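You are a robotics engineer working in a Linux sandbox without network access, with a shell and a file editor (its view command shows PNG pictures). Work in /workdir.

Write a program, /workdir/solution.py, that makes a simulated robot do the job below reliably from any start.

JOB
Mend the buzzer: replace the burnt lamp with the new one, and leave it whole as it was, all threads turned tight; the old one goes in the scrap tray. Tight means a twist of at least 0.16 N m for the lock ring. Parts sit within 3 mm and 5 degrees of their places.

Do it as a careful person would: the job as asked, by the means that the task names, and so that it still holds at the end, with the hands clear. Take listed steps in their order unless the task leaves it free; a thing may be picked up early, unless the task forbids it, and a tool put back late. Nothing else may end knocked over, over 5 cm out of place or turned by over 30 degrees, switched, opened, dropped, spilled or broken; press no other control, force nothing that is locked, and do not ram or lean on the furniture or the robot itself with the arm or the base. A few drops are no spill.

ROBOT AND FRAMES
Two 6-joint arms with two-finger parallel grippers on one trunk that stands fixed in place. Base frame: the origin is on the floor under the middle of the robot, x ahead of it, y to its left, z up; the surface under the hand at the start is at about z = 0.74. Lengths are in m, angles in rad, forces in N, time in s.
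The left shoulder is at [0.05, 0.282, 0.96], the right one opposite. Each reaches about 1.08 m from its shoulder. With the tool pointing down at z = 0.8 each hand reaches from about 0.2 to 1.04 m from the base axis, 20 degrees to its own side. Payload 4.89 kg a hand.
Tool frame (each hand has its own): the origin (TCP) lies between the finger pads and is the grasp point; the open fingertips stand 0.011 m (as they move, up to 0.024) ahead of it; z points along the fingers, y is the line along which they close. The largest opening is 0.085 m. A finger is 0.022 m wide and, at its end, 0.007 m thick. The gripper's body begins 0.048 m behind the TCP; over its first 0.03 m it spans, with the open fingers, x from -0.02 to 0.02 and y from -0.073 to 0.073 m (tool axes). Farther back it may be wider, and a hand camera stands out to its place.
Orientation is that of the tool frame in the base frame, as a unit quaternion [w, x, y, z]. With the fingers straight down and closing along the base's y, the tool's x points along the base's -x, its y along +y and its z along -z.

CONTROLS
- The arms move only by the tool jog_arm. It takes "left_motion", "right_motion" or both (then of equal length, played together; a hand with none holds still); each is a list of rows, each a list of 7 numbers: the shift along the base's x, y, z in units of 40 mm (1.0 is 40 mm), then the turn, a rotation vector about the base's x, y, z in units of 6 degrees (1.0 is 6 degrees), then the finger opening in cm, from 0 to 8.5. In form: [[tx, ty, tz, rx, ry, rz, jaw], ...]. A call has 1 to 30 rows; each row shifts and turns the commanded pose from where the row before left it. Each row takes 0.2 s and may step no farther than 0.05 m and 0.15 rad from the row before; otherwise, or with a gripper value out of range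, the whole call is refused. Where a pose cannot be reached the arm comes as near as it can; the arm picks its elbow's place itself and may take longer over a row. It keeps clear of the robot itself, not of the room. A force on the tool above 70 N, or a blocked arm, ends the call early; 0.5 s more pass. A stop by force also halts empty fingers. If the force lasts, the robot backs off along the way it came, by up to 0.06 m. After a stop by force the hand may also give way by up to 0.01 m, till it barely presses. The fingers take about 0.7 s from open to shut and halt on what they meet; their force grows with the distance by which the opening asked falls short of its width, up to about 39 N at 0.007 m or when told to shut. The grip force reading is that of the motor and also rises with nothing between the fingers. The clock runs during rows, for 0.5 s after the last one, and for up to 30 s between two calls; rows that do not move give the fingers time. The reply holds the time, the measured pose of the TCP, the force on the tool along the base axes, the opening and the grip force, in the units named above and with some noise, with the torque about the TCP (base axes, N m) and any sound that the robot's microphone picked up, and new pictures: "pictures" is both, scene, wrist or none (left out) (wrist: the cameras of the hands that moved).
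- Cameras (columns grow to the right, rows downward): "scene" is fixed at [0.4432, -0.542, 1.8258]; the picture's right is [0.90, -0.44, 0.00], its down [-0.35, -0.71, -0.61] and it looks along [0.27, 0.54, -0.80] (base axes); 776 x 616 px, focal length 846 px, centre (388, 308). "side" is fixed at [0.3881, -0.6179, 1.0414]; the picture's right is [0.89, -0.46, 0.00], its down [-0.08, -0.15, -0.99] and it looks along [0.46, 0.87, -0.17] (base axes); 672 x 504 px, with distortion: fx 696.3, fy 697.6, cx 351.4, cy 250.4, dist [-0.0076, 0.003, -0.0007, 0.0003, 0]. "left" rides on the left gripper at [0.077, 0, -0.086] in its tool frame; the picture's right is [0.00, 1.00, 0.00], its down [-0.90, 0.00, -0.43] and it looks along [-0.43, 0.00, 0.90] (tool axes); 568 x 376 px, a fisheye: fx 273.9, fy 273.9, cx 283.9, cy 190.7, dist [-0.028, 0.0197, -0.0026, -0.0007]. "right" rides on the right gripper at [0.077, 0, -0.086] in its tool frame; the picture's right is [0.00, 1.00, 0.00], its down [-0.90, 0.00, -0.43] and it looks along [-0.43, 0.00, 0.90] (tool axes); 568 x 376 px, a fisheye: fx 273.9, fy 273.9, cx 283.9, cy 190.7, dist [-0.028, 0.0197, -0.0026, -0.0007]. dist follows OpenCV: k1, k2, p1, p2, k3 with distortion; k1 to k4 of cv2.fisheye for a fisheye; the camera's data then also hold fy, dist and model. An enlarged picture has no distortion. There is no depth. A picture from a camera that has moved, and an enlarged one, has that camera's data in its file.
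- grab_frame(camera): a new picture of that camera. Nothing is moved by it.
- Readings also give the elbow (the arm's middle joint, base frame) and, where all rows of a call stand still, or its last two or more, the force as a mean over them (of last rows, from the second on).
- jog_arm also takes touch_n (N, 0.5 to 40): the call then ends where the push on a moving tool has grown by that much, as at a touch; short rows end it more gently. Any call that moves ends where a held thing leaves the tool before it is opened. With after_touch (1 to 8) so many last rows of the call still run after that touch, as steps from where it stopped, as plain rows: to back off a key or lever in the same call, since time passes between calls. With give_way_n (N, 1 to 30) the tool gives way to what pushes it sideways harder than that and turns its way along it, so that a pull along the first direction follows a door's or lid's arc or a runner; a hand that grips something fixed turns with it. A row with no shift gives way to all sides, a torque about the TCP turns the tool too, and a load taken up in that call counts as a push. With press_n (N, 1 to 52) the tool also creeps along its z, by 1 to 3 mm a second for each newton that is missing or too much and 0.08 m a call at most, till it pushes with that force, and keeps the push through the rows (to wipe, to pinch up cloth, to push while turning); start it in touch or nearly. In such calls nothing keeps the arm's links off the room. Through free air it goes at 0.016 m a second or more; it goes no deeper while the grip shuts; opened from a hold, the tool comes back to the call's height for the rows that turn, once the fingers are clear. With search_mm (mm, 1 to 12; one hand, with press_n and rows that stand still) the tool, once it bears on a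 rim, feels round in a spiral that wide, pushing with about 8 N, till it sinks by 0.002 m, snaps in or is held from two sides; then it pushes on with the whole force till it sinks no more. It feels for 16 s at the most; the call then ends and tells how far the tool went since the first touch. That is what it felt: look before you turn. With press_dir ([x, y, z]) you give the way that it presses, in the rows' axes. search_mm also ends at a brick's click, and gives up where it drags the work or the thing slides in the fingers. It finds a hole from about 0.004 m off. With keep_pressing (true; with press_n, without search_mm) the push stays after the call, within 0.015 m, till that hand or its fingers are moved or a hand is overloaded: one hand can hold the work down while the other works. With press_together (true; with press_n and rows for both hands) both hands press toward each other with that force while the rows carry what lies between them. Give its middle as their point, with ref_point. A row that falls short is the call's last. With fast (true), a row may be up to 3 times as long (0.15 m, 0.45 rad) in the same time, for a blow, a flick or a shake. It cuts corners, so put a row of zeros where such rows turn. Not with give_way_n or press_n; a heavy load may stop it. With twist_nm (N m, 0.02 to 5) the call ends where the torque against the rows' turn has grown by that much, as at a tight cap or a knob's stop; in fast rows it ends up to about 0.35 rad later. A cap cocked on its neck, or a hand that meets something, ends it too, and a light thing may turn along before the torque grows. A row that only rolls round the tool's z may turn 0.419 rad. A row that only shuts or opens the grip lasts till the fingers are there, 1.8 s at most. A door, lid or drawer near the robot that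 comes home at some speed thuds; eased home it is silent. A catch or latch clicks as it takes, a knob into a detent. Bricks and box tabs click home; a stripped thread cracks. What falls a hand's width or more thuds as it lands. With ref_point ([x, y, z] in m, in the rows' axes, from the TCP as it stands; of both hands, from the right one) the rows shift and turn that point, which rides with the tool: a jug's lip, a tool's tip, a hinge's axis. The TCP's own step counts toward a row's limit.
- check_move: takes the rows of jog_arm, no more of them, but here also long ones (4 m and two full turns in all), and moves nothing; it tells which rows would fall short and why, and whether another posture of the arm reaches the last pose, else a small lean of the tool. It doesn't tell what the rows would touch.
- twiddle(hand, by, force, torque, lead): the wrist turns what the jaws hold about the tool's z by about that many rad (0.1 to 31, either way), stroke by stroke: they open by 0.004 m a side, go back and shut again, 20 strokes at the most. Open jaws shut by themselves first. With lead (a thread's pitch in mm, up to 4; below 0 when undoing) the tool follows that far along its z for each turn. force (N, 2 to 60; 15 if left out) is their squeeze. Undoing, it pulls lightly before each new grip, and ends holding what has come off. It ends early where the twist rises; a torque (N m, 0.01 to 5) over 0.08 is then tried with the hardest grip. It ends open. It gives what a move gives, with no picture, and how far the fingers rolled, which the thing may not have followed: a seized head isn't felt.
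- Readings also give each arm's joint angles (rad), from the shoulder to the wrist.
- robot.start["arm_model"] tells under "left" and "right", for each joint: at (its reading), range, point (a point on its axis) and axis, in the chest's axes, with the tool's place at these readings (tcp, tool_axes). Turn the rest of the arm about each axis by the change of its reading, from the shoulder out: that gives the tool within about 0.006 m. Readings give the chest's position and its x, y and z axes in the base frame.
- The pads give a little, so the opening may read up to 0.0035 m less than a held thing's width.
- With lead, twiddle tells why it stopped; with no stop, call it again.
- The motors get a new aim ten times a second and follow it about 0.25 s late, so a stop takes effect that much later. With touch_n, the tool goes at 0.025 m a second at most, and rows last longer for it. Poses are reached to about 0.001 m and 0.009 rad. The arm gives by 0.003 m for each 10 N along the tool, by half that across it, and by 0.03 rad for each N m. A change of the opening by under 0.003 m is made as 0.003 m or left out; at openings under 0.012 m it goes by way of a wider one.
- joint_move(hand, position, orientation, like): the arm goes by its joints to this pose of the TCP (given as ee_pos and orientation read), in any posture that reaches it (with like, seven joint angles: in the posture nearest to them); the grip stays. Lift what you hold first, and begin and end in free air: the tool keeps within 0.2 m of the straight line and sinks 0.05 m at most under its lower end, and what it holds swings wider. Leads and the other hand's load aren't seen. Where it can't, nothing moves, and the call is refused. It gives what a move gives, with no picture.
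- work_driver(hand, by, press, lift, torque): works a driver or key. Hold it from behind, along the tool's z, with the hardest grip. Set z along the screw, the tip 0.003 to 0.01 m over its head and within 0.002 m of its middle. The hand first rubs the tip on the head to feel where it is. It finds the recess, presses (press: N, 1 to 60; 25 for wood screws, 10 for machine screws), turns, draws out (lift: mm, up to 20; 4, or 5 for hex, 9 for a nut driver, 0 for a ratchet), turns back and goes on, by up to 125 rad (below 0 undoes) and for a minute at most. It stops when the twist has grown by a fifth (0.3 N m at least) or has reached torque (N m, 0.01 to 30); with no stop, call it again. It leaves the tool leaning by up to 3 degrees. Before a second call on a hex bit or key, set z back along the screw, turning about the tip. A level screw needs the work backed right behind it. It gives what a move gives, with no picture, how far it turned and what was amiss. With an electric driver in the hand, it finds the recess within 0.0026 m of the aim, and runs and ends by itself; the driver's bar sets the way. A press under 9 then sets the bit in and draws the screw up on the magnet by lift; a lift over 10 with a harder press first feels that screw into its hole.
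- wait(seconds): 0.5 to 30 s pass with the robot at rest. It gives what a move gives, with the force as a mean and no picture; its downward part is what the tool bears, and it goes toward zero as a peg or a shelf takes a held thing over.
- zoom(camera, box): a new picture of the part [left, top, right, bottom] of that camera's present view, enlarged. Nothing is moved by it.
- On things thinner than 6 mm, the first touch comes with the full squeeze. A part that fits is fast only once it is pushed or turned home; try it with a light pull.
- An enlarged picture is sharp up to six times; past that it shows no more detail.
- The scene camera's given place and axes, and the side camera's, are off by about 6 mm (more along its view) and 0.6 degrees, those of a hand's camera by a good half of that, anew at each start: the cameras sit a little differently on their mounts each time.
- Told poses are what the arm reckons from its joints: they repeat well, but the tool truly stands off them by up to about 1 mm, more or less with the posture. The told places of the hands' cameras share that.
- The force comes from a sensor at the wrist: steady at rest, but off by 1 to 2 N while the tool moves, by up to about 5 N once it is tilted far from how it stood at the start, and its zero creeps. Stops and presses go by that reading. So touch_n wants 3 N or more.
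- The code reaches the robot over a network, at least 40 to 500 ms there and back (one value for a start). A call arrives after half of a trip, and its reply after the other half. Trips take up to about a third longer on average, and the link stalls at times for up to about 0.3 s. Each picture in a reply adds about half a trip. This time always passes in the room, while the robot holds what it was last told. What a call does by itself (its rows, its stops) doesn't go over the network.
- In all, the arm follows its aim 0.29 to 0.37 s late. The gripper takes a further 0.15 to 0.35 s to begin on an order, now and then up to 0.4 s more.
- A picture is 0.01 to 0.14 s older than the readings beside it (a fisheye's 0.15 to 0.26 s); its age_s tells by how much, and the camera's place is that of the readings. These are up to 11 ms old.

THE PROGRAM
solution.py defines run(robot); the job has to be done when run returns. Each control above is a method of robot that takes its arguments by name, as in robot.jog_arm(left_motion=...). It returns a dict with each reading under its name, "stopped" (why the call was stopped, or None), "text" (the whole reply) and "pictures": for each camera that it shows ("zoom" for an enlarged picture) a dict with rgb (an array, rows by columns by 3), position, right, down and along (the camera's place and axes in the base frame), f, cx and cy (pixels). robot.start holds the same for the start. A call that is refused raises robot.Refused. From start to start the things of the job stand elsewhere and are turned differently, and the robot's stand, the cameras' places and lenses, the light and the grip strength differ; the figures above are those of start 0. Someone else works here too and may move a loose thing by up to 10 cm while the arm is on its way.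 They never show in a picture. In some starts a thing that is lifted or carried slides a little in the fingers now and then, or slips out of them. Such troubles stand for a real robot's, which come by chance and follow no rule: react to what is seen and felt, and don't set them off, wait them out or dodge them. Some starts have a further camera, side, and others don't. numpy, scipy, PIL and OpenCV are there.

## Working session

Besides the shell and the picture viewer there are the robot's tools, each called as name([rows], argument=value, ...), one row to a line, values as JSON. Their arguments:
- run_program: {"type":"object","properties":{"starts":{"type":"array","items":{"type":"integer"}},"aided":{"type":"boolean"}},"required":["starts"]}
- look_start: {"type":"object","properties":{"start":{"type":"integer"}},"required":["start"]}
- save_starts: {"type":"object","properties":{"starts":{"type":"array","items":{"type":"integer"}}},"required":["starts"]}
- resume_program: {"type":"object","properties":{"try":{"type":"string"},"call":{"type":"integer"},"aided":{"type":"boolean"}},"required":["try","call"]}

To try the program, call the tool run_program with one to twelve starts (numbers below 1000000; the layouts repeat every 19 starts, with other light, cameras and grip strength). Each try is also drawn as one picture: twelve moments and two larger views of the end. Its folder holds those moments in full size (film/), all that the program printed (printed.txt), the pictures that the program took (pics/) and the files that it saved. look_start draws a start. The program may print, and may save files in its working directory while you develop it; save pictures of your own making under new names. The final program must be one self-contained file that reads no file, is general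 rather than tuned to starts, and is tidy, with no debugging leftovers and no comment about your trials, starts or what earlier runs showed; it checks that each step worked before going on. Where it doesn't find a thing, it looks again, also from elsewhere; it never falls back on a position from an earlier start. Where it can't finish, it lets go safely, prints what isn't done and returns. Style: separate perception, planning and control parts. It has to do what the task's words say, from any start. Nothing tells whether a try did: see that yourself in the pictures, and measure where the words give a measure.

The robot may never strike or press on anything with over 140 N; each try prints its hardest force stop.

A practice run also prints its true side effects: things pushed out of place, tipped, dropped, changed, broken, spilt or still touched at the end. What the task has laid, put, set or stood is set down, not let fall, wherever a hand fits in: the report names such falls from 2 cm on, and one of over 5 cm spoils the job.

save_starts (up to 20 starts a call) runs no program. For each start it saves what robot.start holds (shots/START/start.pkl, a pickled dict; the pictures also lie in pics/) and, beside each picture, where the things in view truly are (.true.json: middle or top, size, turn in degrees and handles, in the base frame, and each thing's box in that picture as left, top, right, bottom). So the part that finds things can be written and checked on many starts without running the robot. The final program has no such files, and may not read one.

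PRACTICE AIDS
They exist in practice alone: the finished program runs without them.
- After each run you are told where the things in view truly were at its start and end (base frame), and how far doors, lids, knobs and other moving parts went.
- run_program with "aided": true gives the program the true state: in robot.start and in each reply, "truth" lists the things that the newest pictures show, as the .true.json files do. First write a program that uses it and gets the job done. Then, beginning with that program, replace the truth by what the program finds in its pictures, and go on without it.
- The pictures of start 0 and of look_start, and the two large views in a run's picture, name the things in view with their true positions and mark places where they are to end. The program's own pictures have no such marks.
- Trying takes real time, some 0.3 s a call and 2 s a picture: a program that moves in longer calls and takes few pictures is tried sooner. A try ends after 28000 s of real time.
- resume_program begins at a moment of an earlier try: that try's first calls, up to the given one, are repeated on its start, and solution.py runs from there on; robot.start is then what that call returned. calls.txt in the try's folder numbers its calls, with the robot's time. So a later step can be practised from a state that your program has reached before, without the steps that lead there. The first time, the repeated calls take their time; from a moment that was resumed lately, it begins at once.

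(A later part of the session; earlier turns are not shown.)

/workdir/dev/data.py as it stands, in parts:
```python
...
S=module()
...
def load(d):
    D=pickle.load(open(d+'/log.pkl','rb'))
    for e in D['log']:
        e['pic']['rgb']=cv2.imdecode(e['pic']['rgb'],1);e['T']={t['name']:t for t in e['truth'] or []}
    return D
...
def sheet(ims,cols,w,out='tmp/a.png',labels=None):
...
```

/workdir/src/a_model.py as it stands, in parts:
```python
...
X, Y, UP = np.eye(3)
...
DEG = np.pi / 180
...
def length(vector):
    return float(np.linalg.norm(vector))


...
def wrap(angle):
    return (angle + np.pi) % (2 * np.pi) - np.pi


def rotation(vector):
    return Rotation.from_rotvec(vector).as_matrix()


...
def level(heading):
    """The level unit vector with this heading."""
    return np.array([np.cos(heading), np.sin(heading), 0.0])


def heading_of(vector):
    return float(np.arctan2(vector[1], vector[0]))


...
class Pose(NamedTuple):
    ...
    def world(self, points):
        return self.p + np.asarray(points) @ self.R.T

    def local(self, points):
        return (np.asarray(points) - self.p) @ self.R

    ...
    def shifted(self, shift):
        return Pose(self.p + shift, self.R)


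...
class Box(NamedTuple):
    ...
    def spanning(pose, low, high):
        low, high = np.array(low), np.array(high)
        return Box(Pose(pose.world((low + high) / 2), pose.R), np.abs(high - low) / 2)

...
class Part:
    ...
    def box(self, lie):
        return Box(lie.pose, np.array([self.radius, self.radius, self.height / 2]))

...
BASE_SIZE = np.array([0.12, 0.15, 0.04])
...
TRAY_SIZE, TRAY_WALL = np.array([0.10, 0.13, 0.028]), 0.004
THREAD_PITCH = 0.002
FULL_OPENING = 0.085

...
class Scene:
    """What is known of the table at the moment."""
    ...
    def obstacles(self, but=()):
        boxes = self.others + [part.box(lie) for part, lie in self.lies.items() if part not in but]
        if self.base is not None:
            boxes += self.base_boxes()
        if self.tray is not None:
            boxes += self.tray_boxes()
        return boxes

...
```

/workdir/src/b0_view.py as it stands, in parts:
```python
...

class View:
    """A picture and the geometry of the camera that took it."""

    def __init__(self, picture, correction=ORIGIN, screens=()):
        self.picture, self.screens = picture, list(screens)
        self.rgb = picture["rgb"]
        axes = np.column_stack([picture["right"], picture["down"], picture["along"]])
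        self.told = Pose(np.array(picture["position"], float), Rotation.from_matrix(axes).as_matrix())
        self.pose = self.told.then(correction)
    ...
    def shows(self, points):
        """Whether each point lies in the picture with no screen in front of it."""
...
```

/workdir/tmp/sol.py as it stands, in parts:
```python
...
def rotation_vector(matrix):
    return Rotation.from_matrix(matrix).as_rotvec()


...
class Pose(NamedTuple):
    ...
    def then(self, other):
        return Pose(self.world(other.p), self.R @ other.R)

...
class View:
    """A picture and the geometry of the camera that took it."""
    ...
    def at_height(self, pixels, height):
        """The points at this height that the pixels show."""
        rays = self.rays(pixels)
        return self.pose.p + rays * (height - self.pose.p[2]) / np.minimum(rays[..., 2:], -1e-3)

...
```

View /workdir/tmp/a.png

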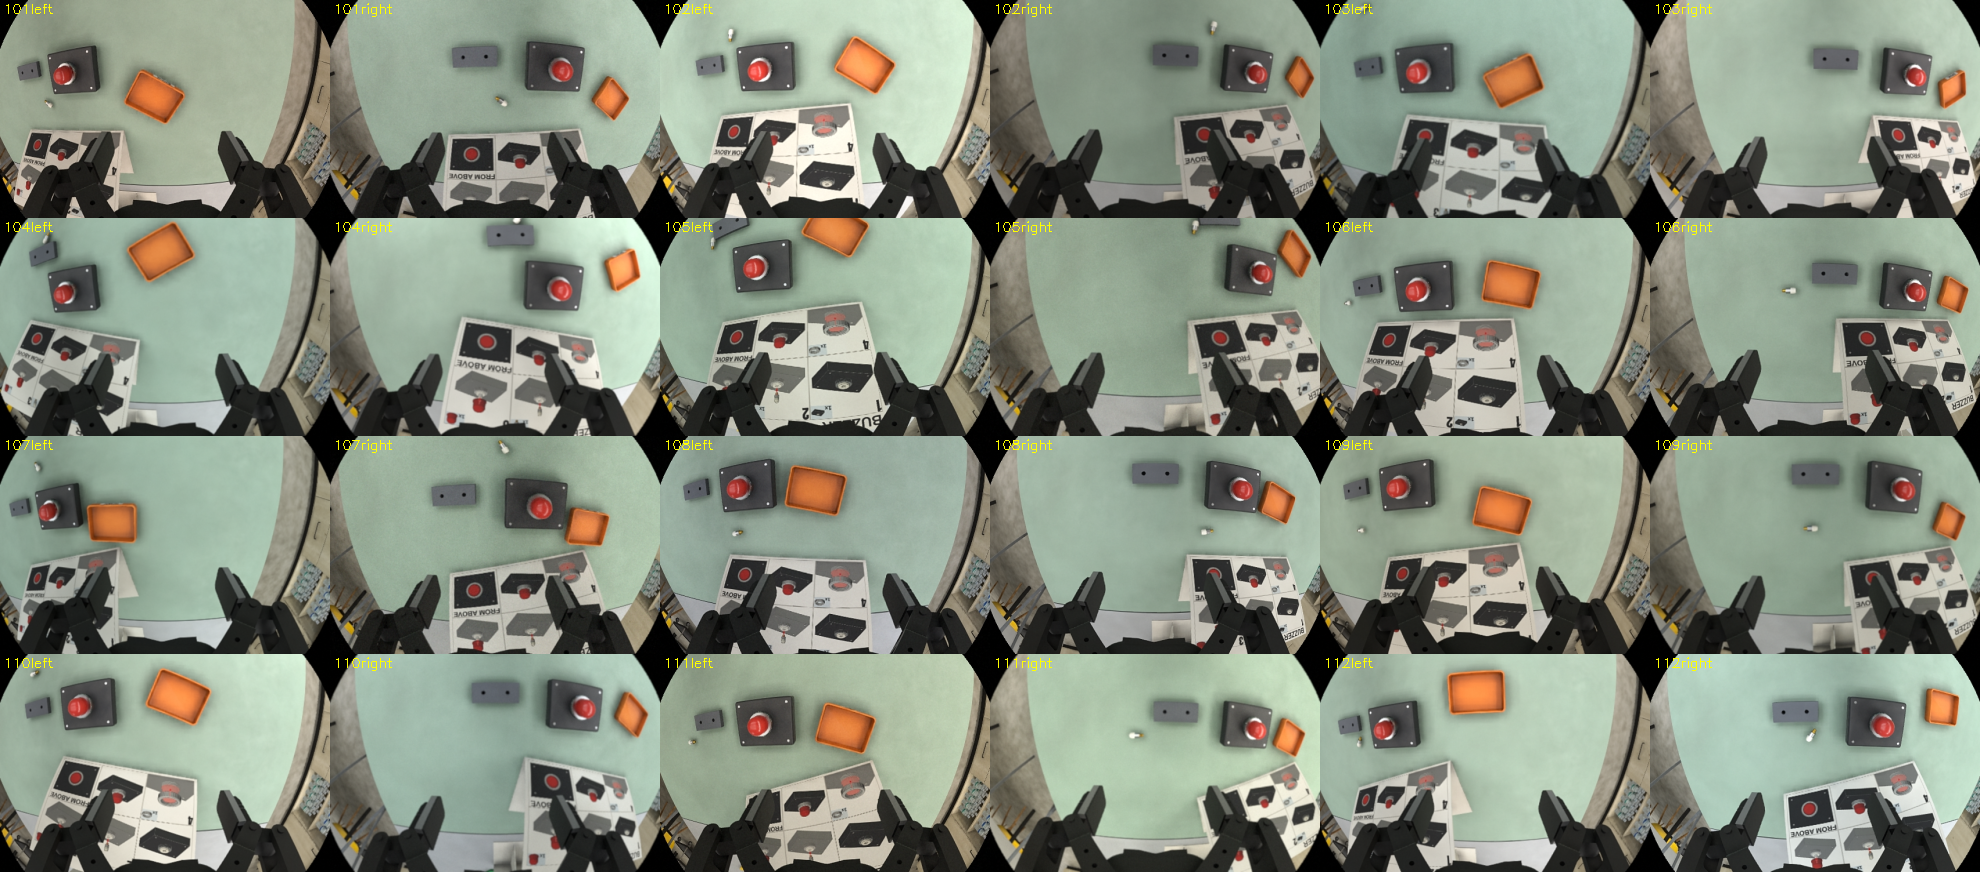

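```bash
cd /workdir && cat > src/b1_table.py <<'E'


# ---- colours ----------------------------------------------------------------

def logs(rgb):
    return np.log(np.asarray(rgb, np.float32) + 6)


def is_red(rgb):
    r, g, b = np.moveaxis(logs(rgb), -1, 0)
    return (r - g > 0.45) & (g - b < 0.4 * (r - g))


def is_orange(rgb):
    r, g, b = np.moveaxis(logs(rgb), -1, 0)
    return (r - b > 0.55) & (r - g > 0.2) & (g - b > 0.4 * (r - g))


def is_brass(rgb):
    r, g, b = np.moveaxis(logs(rgb), -1, 0)
    return (g - b > 0.33) & (r - g > -0.04) & (r - g < 0.62 * (g - b))


def sample(image, pixels):
    """The image's values at pixels of shape (rows, columns, 2)."""
    pixels = np.clip(pixels - PIXEL_MIDDLE, -5, 5000).astype(np.float32)
    return cv2.remap(image, pixels, None, cv2.INTER_LINEAR, borderMode=cv2.BORDER_REPLICATE)


def disc(radius):
    size = 2 * int(round(radius)) + 1
    return cv2.getStructuringElement(cv2.MORPH_ELLIPSE, (size, size))


def opened(mask, radius):
    return cv2.morphologyEx(mask.astype(np.uint8), cv2.MORPH_OPEN, disc(radius)) > 0


def grown(mask, radius):
    return cv2.dilate(mask.astype(np.uint8), disc(radius)) > 0


def patches(mask):
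    labels, count = ndimage.label(mask)
    return [labels == label for label in range(1, count + 1)]


# ---- the table --------------------------------------------------------------

class Chart:
    """Several views laid over a grid on the table.

    A cell counts as a kind of surface only where the views agree on it at that
    surface's height, which rules out the pictures printed on the leaflet.
    """

    CELL = 0.0025

    def __init__(self, views, table):
        self.views, self.table = views, table
        xs, ys = np.arange(0.36, 1.12, self.CELL), np.arange(-0.62, 0.62, self.CELL)
        self.cells = np.stack(np.meshgrid(xs, ys, [0.0], indexing="ij"), axis=-1)[:, :, 0]
        self.shown = [view.shows(self.points(0)[::2, ::2]).repeat(2, 0).repeat(2, 1)[:len(xs), :len(ys)]
                      for view in views]
        self.shown = [~grown(~shown, 3) for shown in self.shown]
        self.backdrops = [self._backdrop(view, shown) for view, shown in zip(views, self.shown)]
        self.bare = opened(np.any([shown & self._is_table(view, backdrop, 0) for view, shown, backdrop
                                   in zip(views, self.shown, self.backdrops)], axis=0), 2)

    def points(self, height):
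        return self.cells + UP * (self.table + height)

    def colours(self, view, height):
        return sample(cv2.GaussianBlur(view.rgb, (0, 0), 0.7), view.pixels(self.points(height)))

    def _backdrop(self, view, shown):
        """How the bare table would look in each cell: a smooth fit to its commonest colour."""
        x, y = (self.cells[..., 0] - 0.7) / 0.4, self.cells[..., 1] / 0.6
        terms = np.stack([x ** i * y ** j for i in range(4) for j in range(4 - i)], axis=-1)
        usable = shown[::3, ::3]
        rows, values = terms[::3, ::3][usable], logs(self.colours(view, 0))[::3, ::3][usable]
        central = (np.abs(rows[:, 1]) < 0.7) & (np.abs(rows[:, 4] + 0.1) < 0.55)
        level_colour = np.median(values[central if central.any() else slice(None)], axis=0)
        change = np.zeros((terms.shape[-1], 3))
        for limit in (0.06, 0.05, 0.04, 0.04, 0.04):
            off = values - level_colour - rows @ change
            good = (np.ptp(off, axis=1) < limit) & (np.abs(off[:, 1]) < 6 * limit)
            change = np.linalg.solve(rows[good].T @ rows[good] + 2 * np.eye(len(change)),
                                     rows[good].T @ (values[good] - level_colour))
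        return (level_colour + terms @ change).astype(np.float32)

    def _is_table(self, view, backdrop, height):
        off = logs(self.colours(view, height)) - backdrop
        greyer = off[..., 0] + off[..., 2] - 2 * off[..., 1]
        return (greyer < 0.11) & (np.ptp(off, axis=-1) < 0.13) & (off[..., 1] > -0.6) & (off[..., 1] < 0.25)

    def agreed(self, test, height):
        """Cells for which test(colours, table's colours) holds in all views that show them."""
        votes = [shown & test(self.colours(view, height), backdrop)
                 for view, shown, backdrop in zip(self.views, self.shown, self.backdrops)]
        count = np.sum(self.shown, axis=0)
        return (count > 0) & (np.sum(votes, axis=0) >= count)

    def dark(self, height):
        return self.agreed(lambda rgb, table: logs(rgb)[..., 1] < table[..., 1] - 0.3, height)

    def rectangle(self, patch, height):
        """The smallest rectangle round a patch: its pose, x along the short side, and its size."""
        (x, y), size, turn = cv2.minAreaRect(self.cells[patch][:, :2].astype(np.float32))
        yaw = turn * DEG + (np.pi / 2 if size[0] > size[1] else 0)
        pose = Pose(np.array([x, y, self.table + height]), rotation(UP * wrap(2 * yaw) / 2))
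        return pose, np.sort(size)

    def _best_rectangle(self, mask, size, height):
        best, found = 0.035, None
        for patch in patches(opened(ndimage.binary_fill_holes(mask), 4)):
            pose, measured = self.rectangle(patch, height)
            around = grown(patch, 10) & ~grown(patch, 5)
            misfit = length(measured - size[:2])
            if misfit < best and self.bare[around].mean() > 0.4:
                best, found = misfit, pose
        return found

    def find_base(self):
        height = BASE_SIZE[2]
        return self._best_rectangle(self.dark(height) & ~self._orange(height), BASE_SIZE, height)

    def _orange(self, height):
        return self.agreed(lambda rgb, _: is_orange(rgb), height)

    def find_tray(self):
        rim = self._best_rectangle(self._orange(TRAY_SIZE[2]), TRAY_SIZE, TRAY_SIZE[2])
        return rim and rim.shifted(-UP * TRAY_SIZE[2])

    def _covered(self, boxes, margin):
        ground = self.points(0.002)
        return np.any([np.zeros(ground.shape[:2], bool)] + [
            np.all(np.abs(box.pose.local(ground)[..., :2]) < box.half[:2] + margin, axis=-1) for box in boxes], axis=0)

    def find_others(self, known):
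        """Boxes round the leaflet and the lamp holder."""
        taken = self._covered(known, 0.008)
        boxes = self._find_leaflet(taken)
        height = HOLDER_SIZE[2]
        holder = self._best_rectangle(self.dark(height) & ~taken, HOLDER_SIZE, height)
        if holder:
            boxes.append(Box(holder.shifted(-UP * height / 2), HOLDER_SIZE / 2))
        return boxes

    def _find_leaflet(self, taken):
        """The leaflet hides a large part of the table, and its foot is the near edge of that."""
        hidden = opened(~self.bare & ~taken, 16) & (self.cells[..., 0] > 0.6) & np.any(self.shown, axis=0)
        edge = self.cells[hidden & grown(self.bare, 2) & ~np.roll(hidden, 2, axis=0)][:, :2]
        best = []
        for yaw in np.arange(-50, 51) * DEG:
            depths = edge @ level(yaw)[:2]
            counts, bins = np.histogram(depths, np.arange(0.3, 1.3, 0.003))
            on_line = np.abs(depths - bins[np.argmax(np.convolve(counts, [1, 1, 1], "same"))] - 0.0015) < 0.005
            best.append((on_line.sum(), yaw, edge[on_line]))
        count, yaw, foot = max(best, key=lambda line: line[0])
        if count < 80:
            return []
        frame = Pose(np.array([*foot.mean(axis=0), self.table]), rotation(UP * yaw))
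        low, high = np.percentile(frame.local(np.column_stack([foot, np.zeros(count)]))[:, 1], [1, 99])
        spare = max(0.02, LEAFLET_WIDTH - (high - low))
        leaning = Pose(frame.p, frame.R @ rotation(Y * LEAFLET_LEAN))
        return [Box.spanning(leaning, (-0.004, low - spare, 0), (0.2, high + spare, LEAFLET_LENGTH))]

    def room(self):
        """Points of the bare table, and how far each is from its edge or from anything on it."""
        distance = ndimage.distance_transform_edt(np.pad(self.bare, 1))[1:-1, 1:-1] * self.CELL
        keep = self.bare[::4, ::4]
        return self.points(0.002)[::4, ::4][keep], distance[::4, ::4][keep]
E
python3 - <<'E'
import re
p='/workdir/src/a_model.py';s=open(p).read()
s=s.replace("THREAD_PITCH = 0.002\n","HOLDER_SIZE = np.array([0.05, 0.11, 0.016])\nLEAFLET_WIDTH, LEAFLET_LENGTH, LEAFLET_LEAN = 0.42, 0.29, 19 * DEG\nTHREAD_PITCH = 0.002\n")
open(p,'w').write(s)
p='/workdir/src/b0_view.py';s=open(p).read()
s=s.replace("class View:","PIXEL_MIDDLE = 0.0\n\n\nclass View:")
open(p,'w').write(s)
E
cat > dev/t_chart.py <<'E'
import sys,time;sys.path.insert(0,'dev')
from data import *
ims=[];lab=[]
def drawbox(im,ch,b,col):
    c=b.pose.world(np.array([[1,1,-1],[1,-1,-1],[-1,-1,-1],[-1,1,-1]])*b.half)
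    q=((c[:,:2]-ch.cells[0,0,:2])/ch.CELL)[:,::-1]
    cv2.polylines(im,[np.round(q).astype(np.int32)],True,col,1)
for d in sorted(glob.glob(sys.argv[1])):
    D=load(d);t0=time.time()
    es=[e for e in D['log'] if e['tag']=='survey'][:4];T={}
    for e in es:T.update(e['T'])
    ch=S.Chart([view(e) for e in es],0.74)
    sc=S.Scene(0.74);sc.base=ch.find_base();sc.tray=ch.find_tray()
    sc.others=ch.find_others(sc.obstacles())
    def err(p,n):
        if p is None: return 'NONE'
        return f"{(p.p[:2]-T[n]['centre'][:2])*1000} {np.degrees(S.wrap(2*(S.heading_of(p.R[:,0])-np.radians(T[n]['yaw']+90)))/2):.1f}"
    np.set_printoptions(precision=1)
    lf=T['leaflet'];ly=np.radians(lf['yaw']+90);foot=np.array([*lf['centre'][:2],0.74])-S.level(ly)*0.0965
    L=sc.others[0]
    print(d[-4:],'base',err(sc.base,'buzzer base'),'tray',err(sc.tray,'scrap tray'),'holder',err(sc.others[-1].pose,'lamp holder'),'leaf',(L.pose.local(foot)+L.half*[1,0,1])*1000,round(L.half[1],3),round(np.degrees(S.heading_of(L.pose.R[:,1])-np.pi/2-ly)),round(time.time()-t0,1))
    im=ch.colours(ch.views[3],0).copy();im[ch.bare]=im[ch.bare]//2+np.array([0,0,90],np.uint8)
    for b in sc.obstacles():drawbox(im,ch,b,(255,255,0))
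    ims.append(im[::-1,::-1]);lab.append(d[-4:])
sheet(ims[:12],4,496,labels=lab)
E
python3 dev/t_chart.py 'runs/017_*'
```

```text
t101 base [-8.7  0. ] 0.0 tray [-5.5 -2.8] 0.3 holder [-5.  5.] 0.0 leaf [-0.3  3.3 -1.5] 0.24 0 1.1
t102 base [-6.2 -3.8] 0.0 tray [-4.8 -6.8] -0.8 holder [152.5 351.2] 0.0 leaf [4.9 7.6 0.3] 0.246 0 1.0
t103 base [-1.3 -6.2] 0.0 tray [-0.6 -7.3] 0.1 holder [-2.5 -1.3] 0.0 leaf [-2.8 -6.7 -2.3] 0.239 0 1.0
t104 base [-5. -0.] 0.0 tray [-2.3 -3.9] 0.6 holder [-4.  1.] -3.0 leaf [ 0.1  2.3 -1.3] 0.239 0 1.1
t105 base [ 0.  -1.2] 0.0 tray [-4.3 -5.2] 0.5 holder [267.2 284.9] -2.7 leaf [-2.7  2.6 -2.3] 0.247 0 1.1
t106 base [-5.  -8.7] 0.0 tray [-4.2 -8.1] 0.5 holder [-6.3 -5. ] 0.0 leaf [-5.4 -1.7 -3.2] 0.24 -1 1.0
t107 base [-11.3  15. ] 0.0 tray [-3.5 -4.4] 0.1 holder [-3.7  2.5] 0.0 leaf [-4.6 15.1 -3. ] 0.237 0 1.0
t108 base [ 0. 15.] 0.0 tray [ 1.1 -5.2] -1.2 holder [-3.7  0. ] 0.0 leaf [-5.7 -6.3 -3.3] 0.235 0 1.0
t109 base [-1.3  1.2] 0.0 tray [-4.3 -3.7] -1.0 holder [228.1 435. ] 7.9 leaf [-6.4 -3.  -3.6] 0.24 1 1.0
t110 base [1.3 6.3] 0.0 tray [-0.5  2.2] 0.2 holder [263.7 429.8] -11.3 leaf [ -4.7 -14.   -3. ] 0.24 1 1.0
t111 base [-3.8 -3.7] 0.0 tray [-1.5 -6.1] 0.1 holder [-6.2 -0. ] 0.0 leaf [ 1.5  7.  -0.8] 0.245 0 1.1
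t112 base [-3.8  1.3] 0.0 tray [ 0.6 -0.3] -0.9 holder [-1.2  6.2] 0.0 leaf [-2.6 10.1 -2.3] 0.243 -1 1.0
```

View /workdir/tmp/a.png

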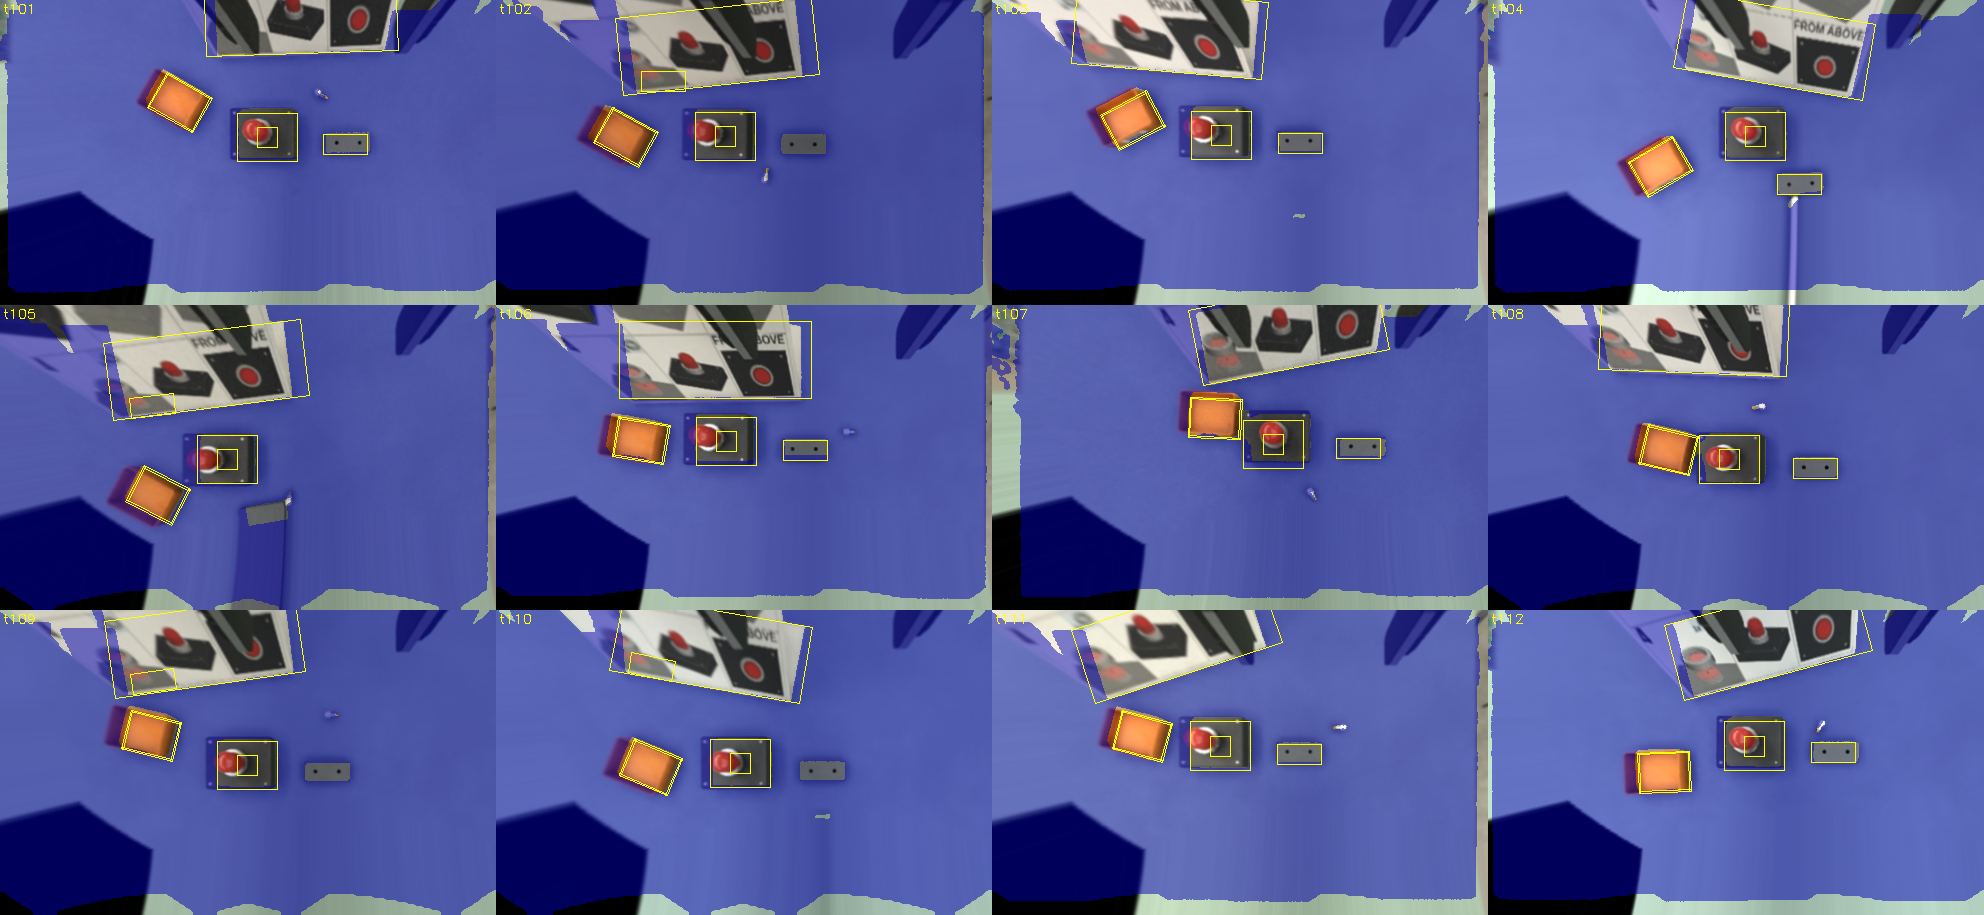

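```bash
cd /workdir && cat > src/b2_base.py <<'E'


# ---- the base, and calibration on its screws ---------------------------------

SCREWS = np.array([(x * 0.048, y * 0.063, 0.0) for x in (1, -1) for y in (1, -1)])
SCREW_RADIUS = 0.003


def bright_dots(view, middle, reach):
    """Screw heads on a dark level face round the given point, as points on that face."""
    cell = 0.0005
    ticks = np.arange(-reach, reach, cell)
    face = middle + np.stack(np.meshgrid(ticks, ticks, [0.0], indexing="ij"), axis=-1)[:, :, 0]
    grey = sample(view.rgb.mean(axis=2, dtype=np.float32), view.pixels(face))
    rim = disc(0.0068 / cell)
    cv2.circle(rim, (len(rim) // 2,) * 2, int(0.0056 / cell), 0, -1)
    smooth = cv2.GaussianBlur(grey, (0, 0), 0.0012 / cell)
    contrast = logs(smooth) - logs(cv2.dilate(grey, rim))
    peaks = np.argwhere((contrast > 0.15) & (contrast == cv2.dilate(contrast, disc(10))))
    dots, half = [], int(0.0055 / cell)
    for row, column in peaks:
        if min(row, column) < half or max(row, column) >= len(ticks) - half:
            continue
        window = np.s_[row - half:row + half + 1, column - half:column + half + 1]
        ground = np.percentile(grey[window], 25)
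        weight = np.clip((grey[window] - ground) / (smooth[row, column] - ground) - 0.3, 0, 0.4) * disc(half)
        if 0.5 < (weight > 0.2).sum() * cell ** 2 / (np.pi * SCREW_RADIUS ** 2) < 2.2:
            dots.append(np.tensordot(weight, face[window]) / weight.sum())
    return np.array([dot for dot in dots if view.shows(dot)]).reshape(-1, 3)


def find_screws(view, guess, doubt):
    """{screw's number: its pixel} for a base within doubt of the guess."""
    dots = bright_dots(view, guess.p, 0.09 + doubt)
    best, found = (0, 0.0), {}
    for (a, b), (i, j) in product(combinations(dots, 2), product(range(4), repeat=2)):
        if i == j or abs(length(a - b) - length(SCREWS[i] - SCREWS[j])) > 0.006:
            continue
        axes = rotation(UP * (heading_of(a - b) - heading_of(SCREWS[i] - SCREWS[j])))
        pose = Pose((a + b) / 2 - axes @ (SCREWS[i] + SCREWS[j]) / 2, axes)
        gaps = np.linalg.norm(pose.world(SCREWS)[:, None] - dots, axis=2)
        matches = {n: gaps[n].argmin() for n in range(4) if gaps[n].min() < 0.005}
        off = np.linalg.norm(pose.world(SCREWS) - guess.world(SCREWS), axis=1).max()
        near = length(pose.p - guess.p) < doubt and axes[:, 0] @ guess.R[:, 0] > -0.01
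        if near and (len(matches) > 2 or off < 0.005) and (len(matches), -off) > best:
            best, found = (len(matches), -off), {n: view.pixels(dots[k]) for n, k in matches.items()}
    return found


def fit_base(sightings, guess, correction, calibrate):
    """The base's pose from (view, screws) pairs of one camera, and that camera's correction.

    Gives (pose, correction, worst misfit in pixels). The correction and the
    base's height are only worked out anew when calibrate is set.
    """
    def unpack(values):
        values = np.concatenate([values, np.zeros(10 - len(values))])
        base = Pose(guess.p + values[[0, 1, 3]], rotation(UP * values[2]) @ guess.R)
        return base, correction.then(Pose(values[4:7], rotation(values[7:])))

    def misfits(values):
        base, fixed = unpack(values)
        return np.concatenate([view.pixels(base.world(SCREWS[n]), view.told.then(fixed)) - pixel
                               for view, screws in sightings for n, pixel in screws.items()])

    spread = np.array([1, 1, 10, 0.03] + [0.004] * 3 + [0.5 * DEG] * 3)[:10 if calibrate else 3]
    result = optimize.least_squares(lambda values: np.concatenate([misfits(values) / 0.3, values / spread]),
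                                    np.zeros(len(spread)), loss="soft_l1", f_scale=2, x_scale=0.01)
    return *unpack(result.x), float(np.abs(misfits(result.x)).max())
E
python3 - <<'E'
p='/workdir/src/b1_table.py';s=open(p).read()
s=s.replace("""        taken = self._covered(known, 0.008)
        boxes = self._find_leaflet(taken)
        height = HOLDER_SIZE[2]
        holder = self._best_rectangle(self.dark(height) & ~taken, HOLDER_SIZE, height)""","""        boxes = self._find_leaflet(self._covered(known, 0.008))
        height = HOLDER_SIZE[2]
        holder = self._best_rectangle(self.dark(height) & ~self._covered(known + boxes, 0.004), HOLDER_SIZE, height)""")
s=s.replace("""        return self.agreed(lambda rgb, table: logs(rgb)[..., 1] < table[..., 1] - 0.3, height)""","""        def test(rgb, table):
            off = logs(rgb) - table
            return (off[..., 1] < -0.3) & (greyness(off) > 0.11) & ~is_orange(rgb)
        return self.agreed(test, height)""")
s=s.replace("""        greyer = off[..., 0] + off[..., 2] - 2 * off[..., 1]
        return (greyer < 0.11)""","""        return (greyness(off) < 0.11)""")
s=s.replace("""def sample(""",'''def greyness(off):
    """How much less green a colour is than the table, from their difference in logs."""
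    return off[..., 0] + off[..., 2] - 2 * off[..., 1]


def sample(''')
s=s.replace("self.dark(height) & ~self._orange(height)","self.dark(height)")
s=s.replace("""    def _orange(self, height):
        return self.agreed(lambda rgb, _: is_orange(rgb), height)

""","").replace("rim = self._best_rectangle(self._orange(TRAY_SIZE[2]), TRAY_SIZE, TRAY_SIZE[2])\n        return rim and rim.shifted(-UP * TRAY_SIZE[2])","height = TRAY_SIZE[2]\n        rim = self._best_rectangle(self.agreed(lambda rgb, _: is_orange(rgb), height), TRAY_SIZE, height)\n        return rim and rim.shifted(-UP * height)")
open(p,'w').write(s)
E
python3 dev/t_chart.py 'runs/017_*' | cut -c1-90
cat > dev/t_cal.py <<'E'
import sys,time;sys.path.insert(0,'dev')
from data import *
np.set_printoptions(precision=2)
def calib(D,cam):
    es=[e for e in D['log'] if e['tag']=='calib' and e['cam']==cam]
    b=[e['T']['buzzer base']['centre'] for e in es if 'buzzer base' in e['T']][0]
    tb=S.Pose(np.array([b[0],b[1],0.78]),np.eye(3))
    g=tb.shifted([0.005,-0.005,0])
    si=[(v,S.find_screws(v,g,0.03)) for v in map(view,es)]
    return tb,si,S.fit_base(si,g,S.ORIGIN,True)
if __name__=='__main__':
  for d in sorted(glob.glob(sys.argv[1])):
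    D=load(d)
    for cam in('left','right'):
        t0=time.time();tb,si,(base,corr,worst)=calib(D,cam)
        pts=[[base.local(v2.at_height(s[n],base.p[2])) for v,s in si if n in s for v2 in [S.View(v.picture,corr)]] for n in range(4)]
        sp=np.mean([np.abs(np.mean(p,axis=0)) for p in pts],axis=0)
        print(d[-3:],cam[0],''.join(str(len(s)) for v,s in si),'base',(base.p-tb.p)*1000,round(np.degrees(S.heading_of(base.R[:,0])),2),'t',corr.p*1000,'r',np.degrees(S.rotation_vector(corr.R)),'worst',round(worst,2),'screw',sp[:2]*1000,round(time.time()-t0,1))
E
python3 dev/t_cal.py 'runs/017_*'
```

```text
t101 base [-3.8 -0. ] 0.0 tray [-5.5 -2.8] 0.3 holder [-3.7  1.2] 0.0 leaf [-0.3  3.3 -1.5
t102 base [-5.  -2.5] 0.0 tray [-4.8 -6.8] -0.8 holder [-8.7  2.5] 0.0 leaf [4.9 7.6 0.3] 
t103 base [-0.  -3.8] 0.0 tray [-0.6 -7.3] 0.1 holder [-0. -0.] 0.0 leaf [-2.8 -6.7 -2.3] 
t104 base [-1.3  1.3] 0.0 tray [-2.3 -3.9] 0.6 holder [-0.5  1.1] 3.3 leaf [ 0.1  2.3 -1.3
t105 base [-1.3 -1.3] 0.0 tray [-4.3 -5.2] 0.5 holder [-2.1  0.8] -0.3 leaf [-2.7  2.6 -2.
t106 base [-3.8 -6.3] 0.0 tray [-4.2 -8.1] 0.5 holder [-3.7 -5. ] 0.0 leaf [-5.4 -1.7 -3.2
t107 base [-2.6 -2.6] -2.7 tray [-3.5 -4.4] 0.1 holder [-3.7 -2.5] 0.0 leaf [-4.6 15.1 -3.
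t108 base [ 1.3 -1.3] 0.0 tray [ 1.1 -5.2] -1.2 holder [-1.3 -1.2] 0.0 leaf [-5.7 -6.3 -3.
t109 base [275.7 -35.8] -82.9 tray [-4.3 -3.7] -1.0 holder [-2.5  2.5] 0.0 leaf [ -5.2 -75
t110 base [1.3 6.2] 0.0 tray [-0.5  2.2] 0.2 holder [1.3 7.5] 0.0 leaf [ -4.7 -14.   -3. ]
t111 base [-2.5 -2.5] 0.0 tray [-1.5 -6.1] 0.1 holder [-2.5 -0. ] 0.0 leaf [ 1.5  7.  -0.8
t112 base [-0.   2.5] 0.0 tray [ 0.6 -0.3] -0.9 holder [-0.   3.7] 0.0 leaf [-2.6 10.1 -2.
101 l 444444 base [-0.24 -0.21 -1.48] 0.01 t [-0.85  3.2  -3.95] r [0.01 0.16 0.34] worst 0.97 screw [47.79 63.11] 0.4
101 r 444400 base [ 0.06 -0.09 -8.46] -0.04 t [ 1.03 -0.03 -0.24] r [-0.08 -0.32  0.2 ] worst 0.42 screw [47.81 63.11] 0.3
numpy/_core/fromnumeric.py:3860: RuntimeWarning: Mean of empty slice.
  return _methods._mean(a, axis=axis, dtype=dtype,
numpy/_core/_methods.py:144: RuntimeWarning: invalid value encountered in scalar divide
  ret = ret.dtype.type(ret / rcount)
Traceback (most recent call last):
  File "/workdir/dev/t_cal.py", line 17, in <module>
    sp=np.mean([np.abs(np.mean(p,axis=0)) for p in pts],axis=0)
ValueError: setting an array element with a sequence. The requested array has an inhomogeneous shape after 1 dimensions. The detected shape was (4,) + inhomogeneous part.
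```

```bash
cd /workdir && python3 - <<'E'
import sys;sys.path.insert(0,'dev')
from data import *
ims=[];lab=[]
for d,cam in (('runs/017_start101','right'),('runs/017_start102','left')):
    D=load(d)
    for e in D['log']:
        if e['tag']=='calib' and e['cam']==cam:
            v=view(e);b=e['T']['buzzer base']['centre'];g=np.array([b[0],b[1],0.78])
            im=v.rgb.copy()
            for p in S.bright_dots(v,g,0.12): cv2.circle(im,tuple(int(x) for x in v.pixels(p)),9,(255,255,0),1)
            ims.append(im);lab.append(str(v.shows(g+S.SCREWS)))
D=load('runs/017_start109');ch=S.Chart([view(e) for e in D['log'][:4]],0.74)
ims+=[ch.bare[::-1,::-1]*255,ch.dark(0.04)[::-1,::-1]*255,D['log'][0]['pic']['rgb'],D['log'][1]['pic']['rgb']];lab+=['']*4
sheet(ims,4,480,labels=lab)
E
```

```text
(no output)
```

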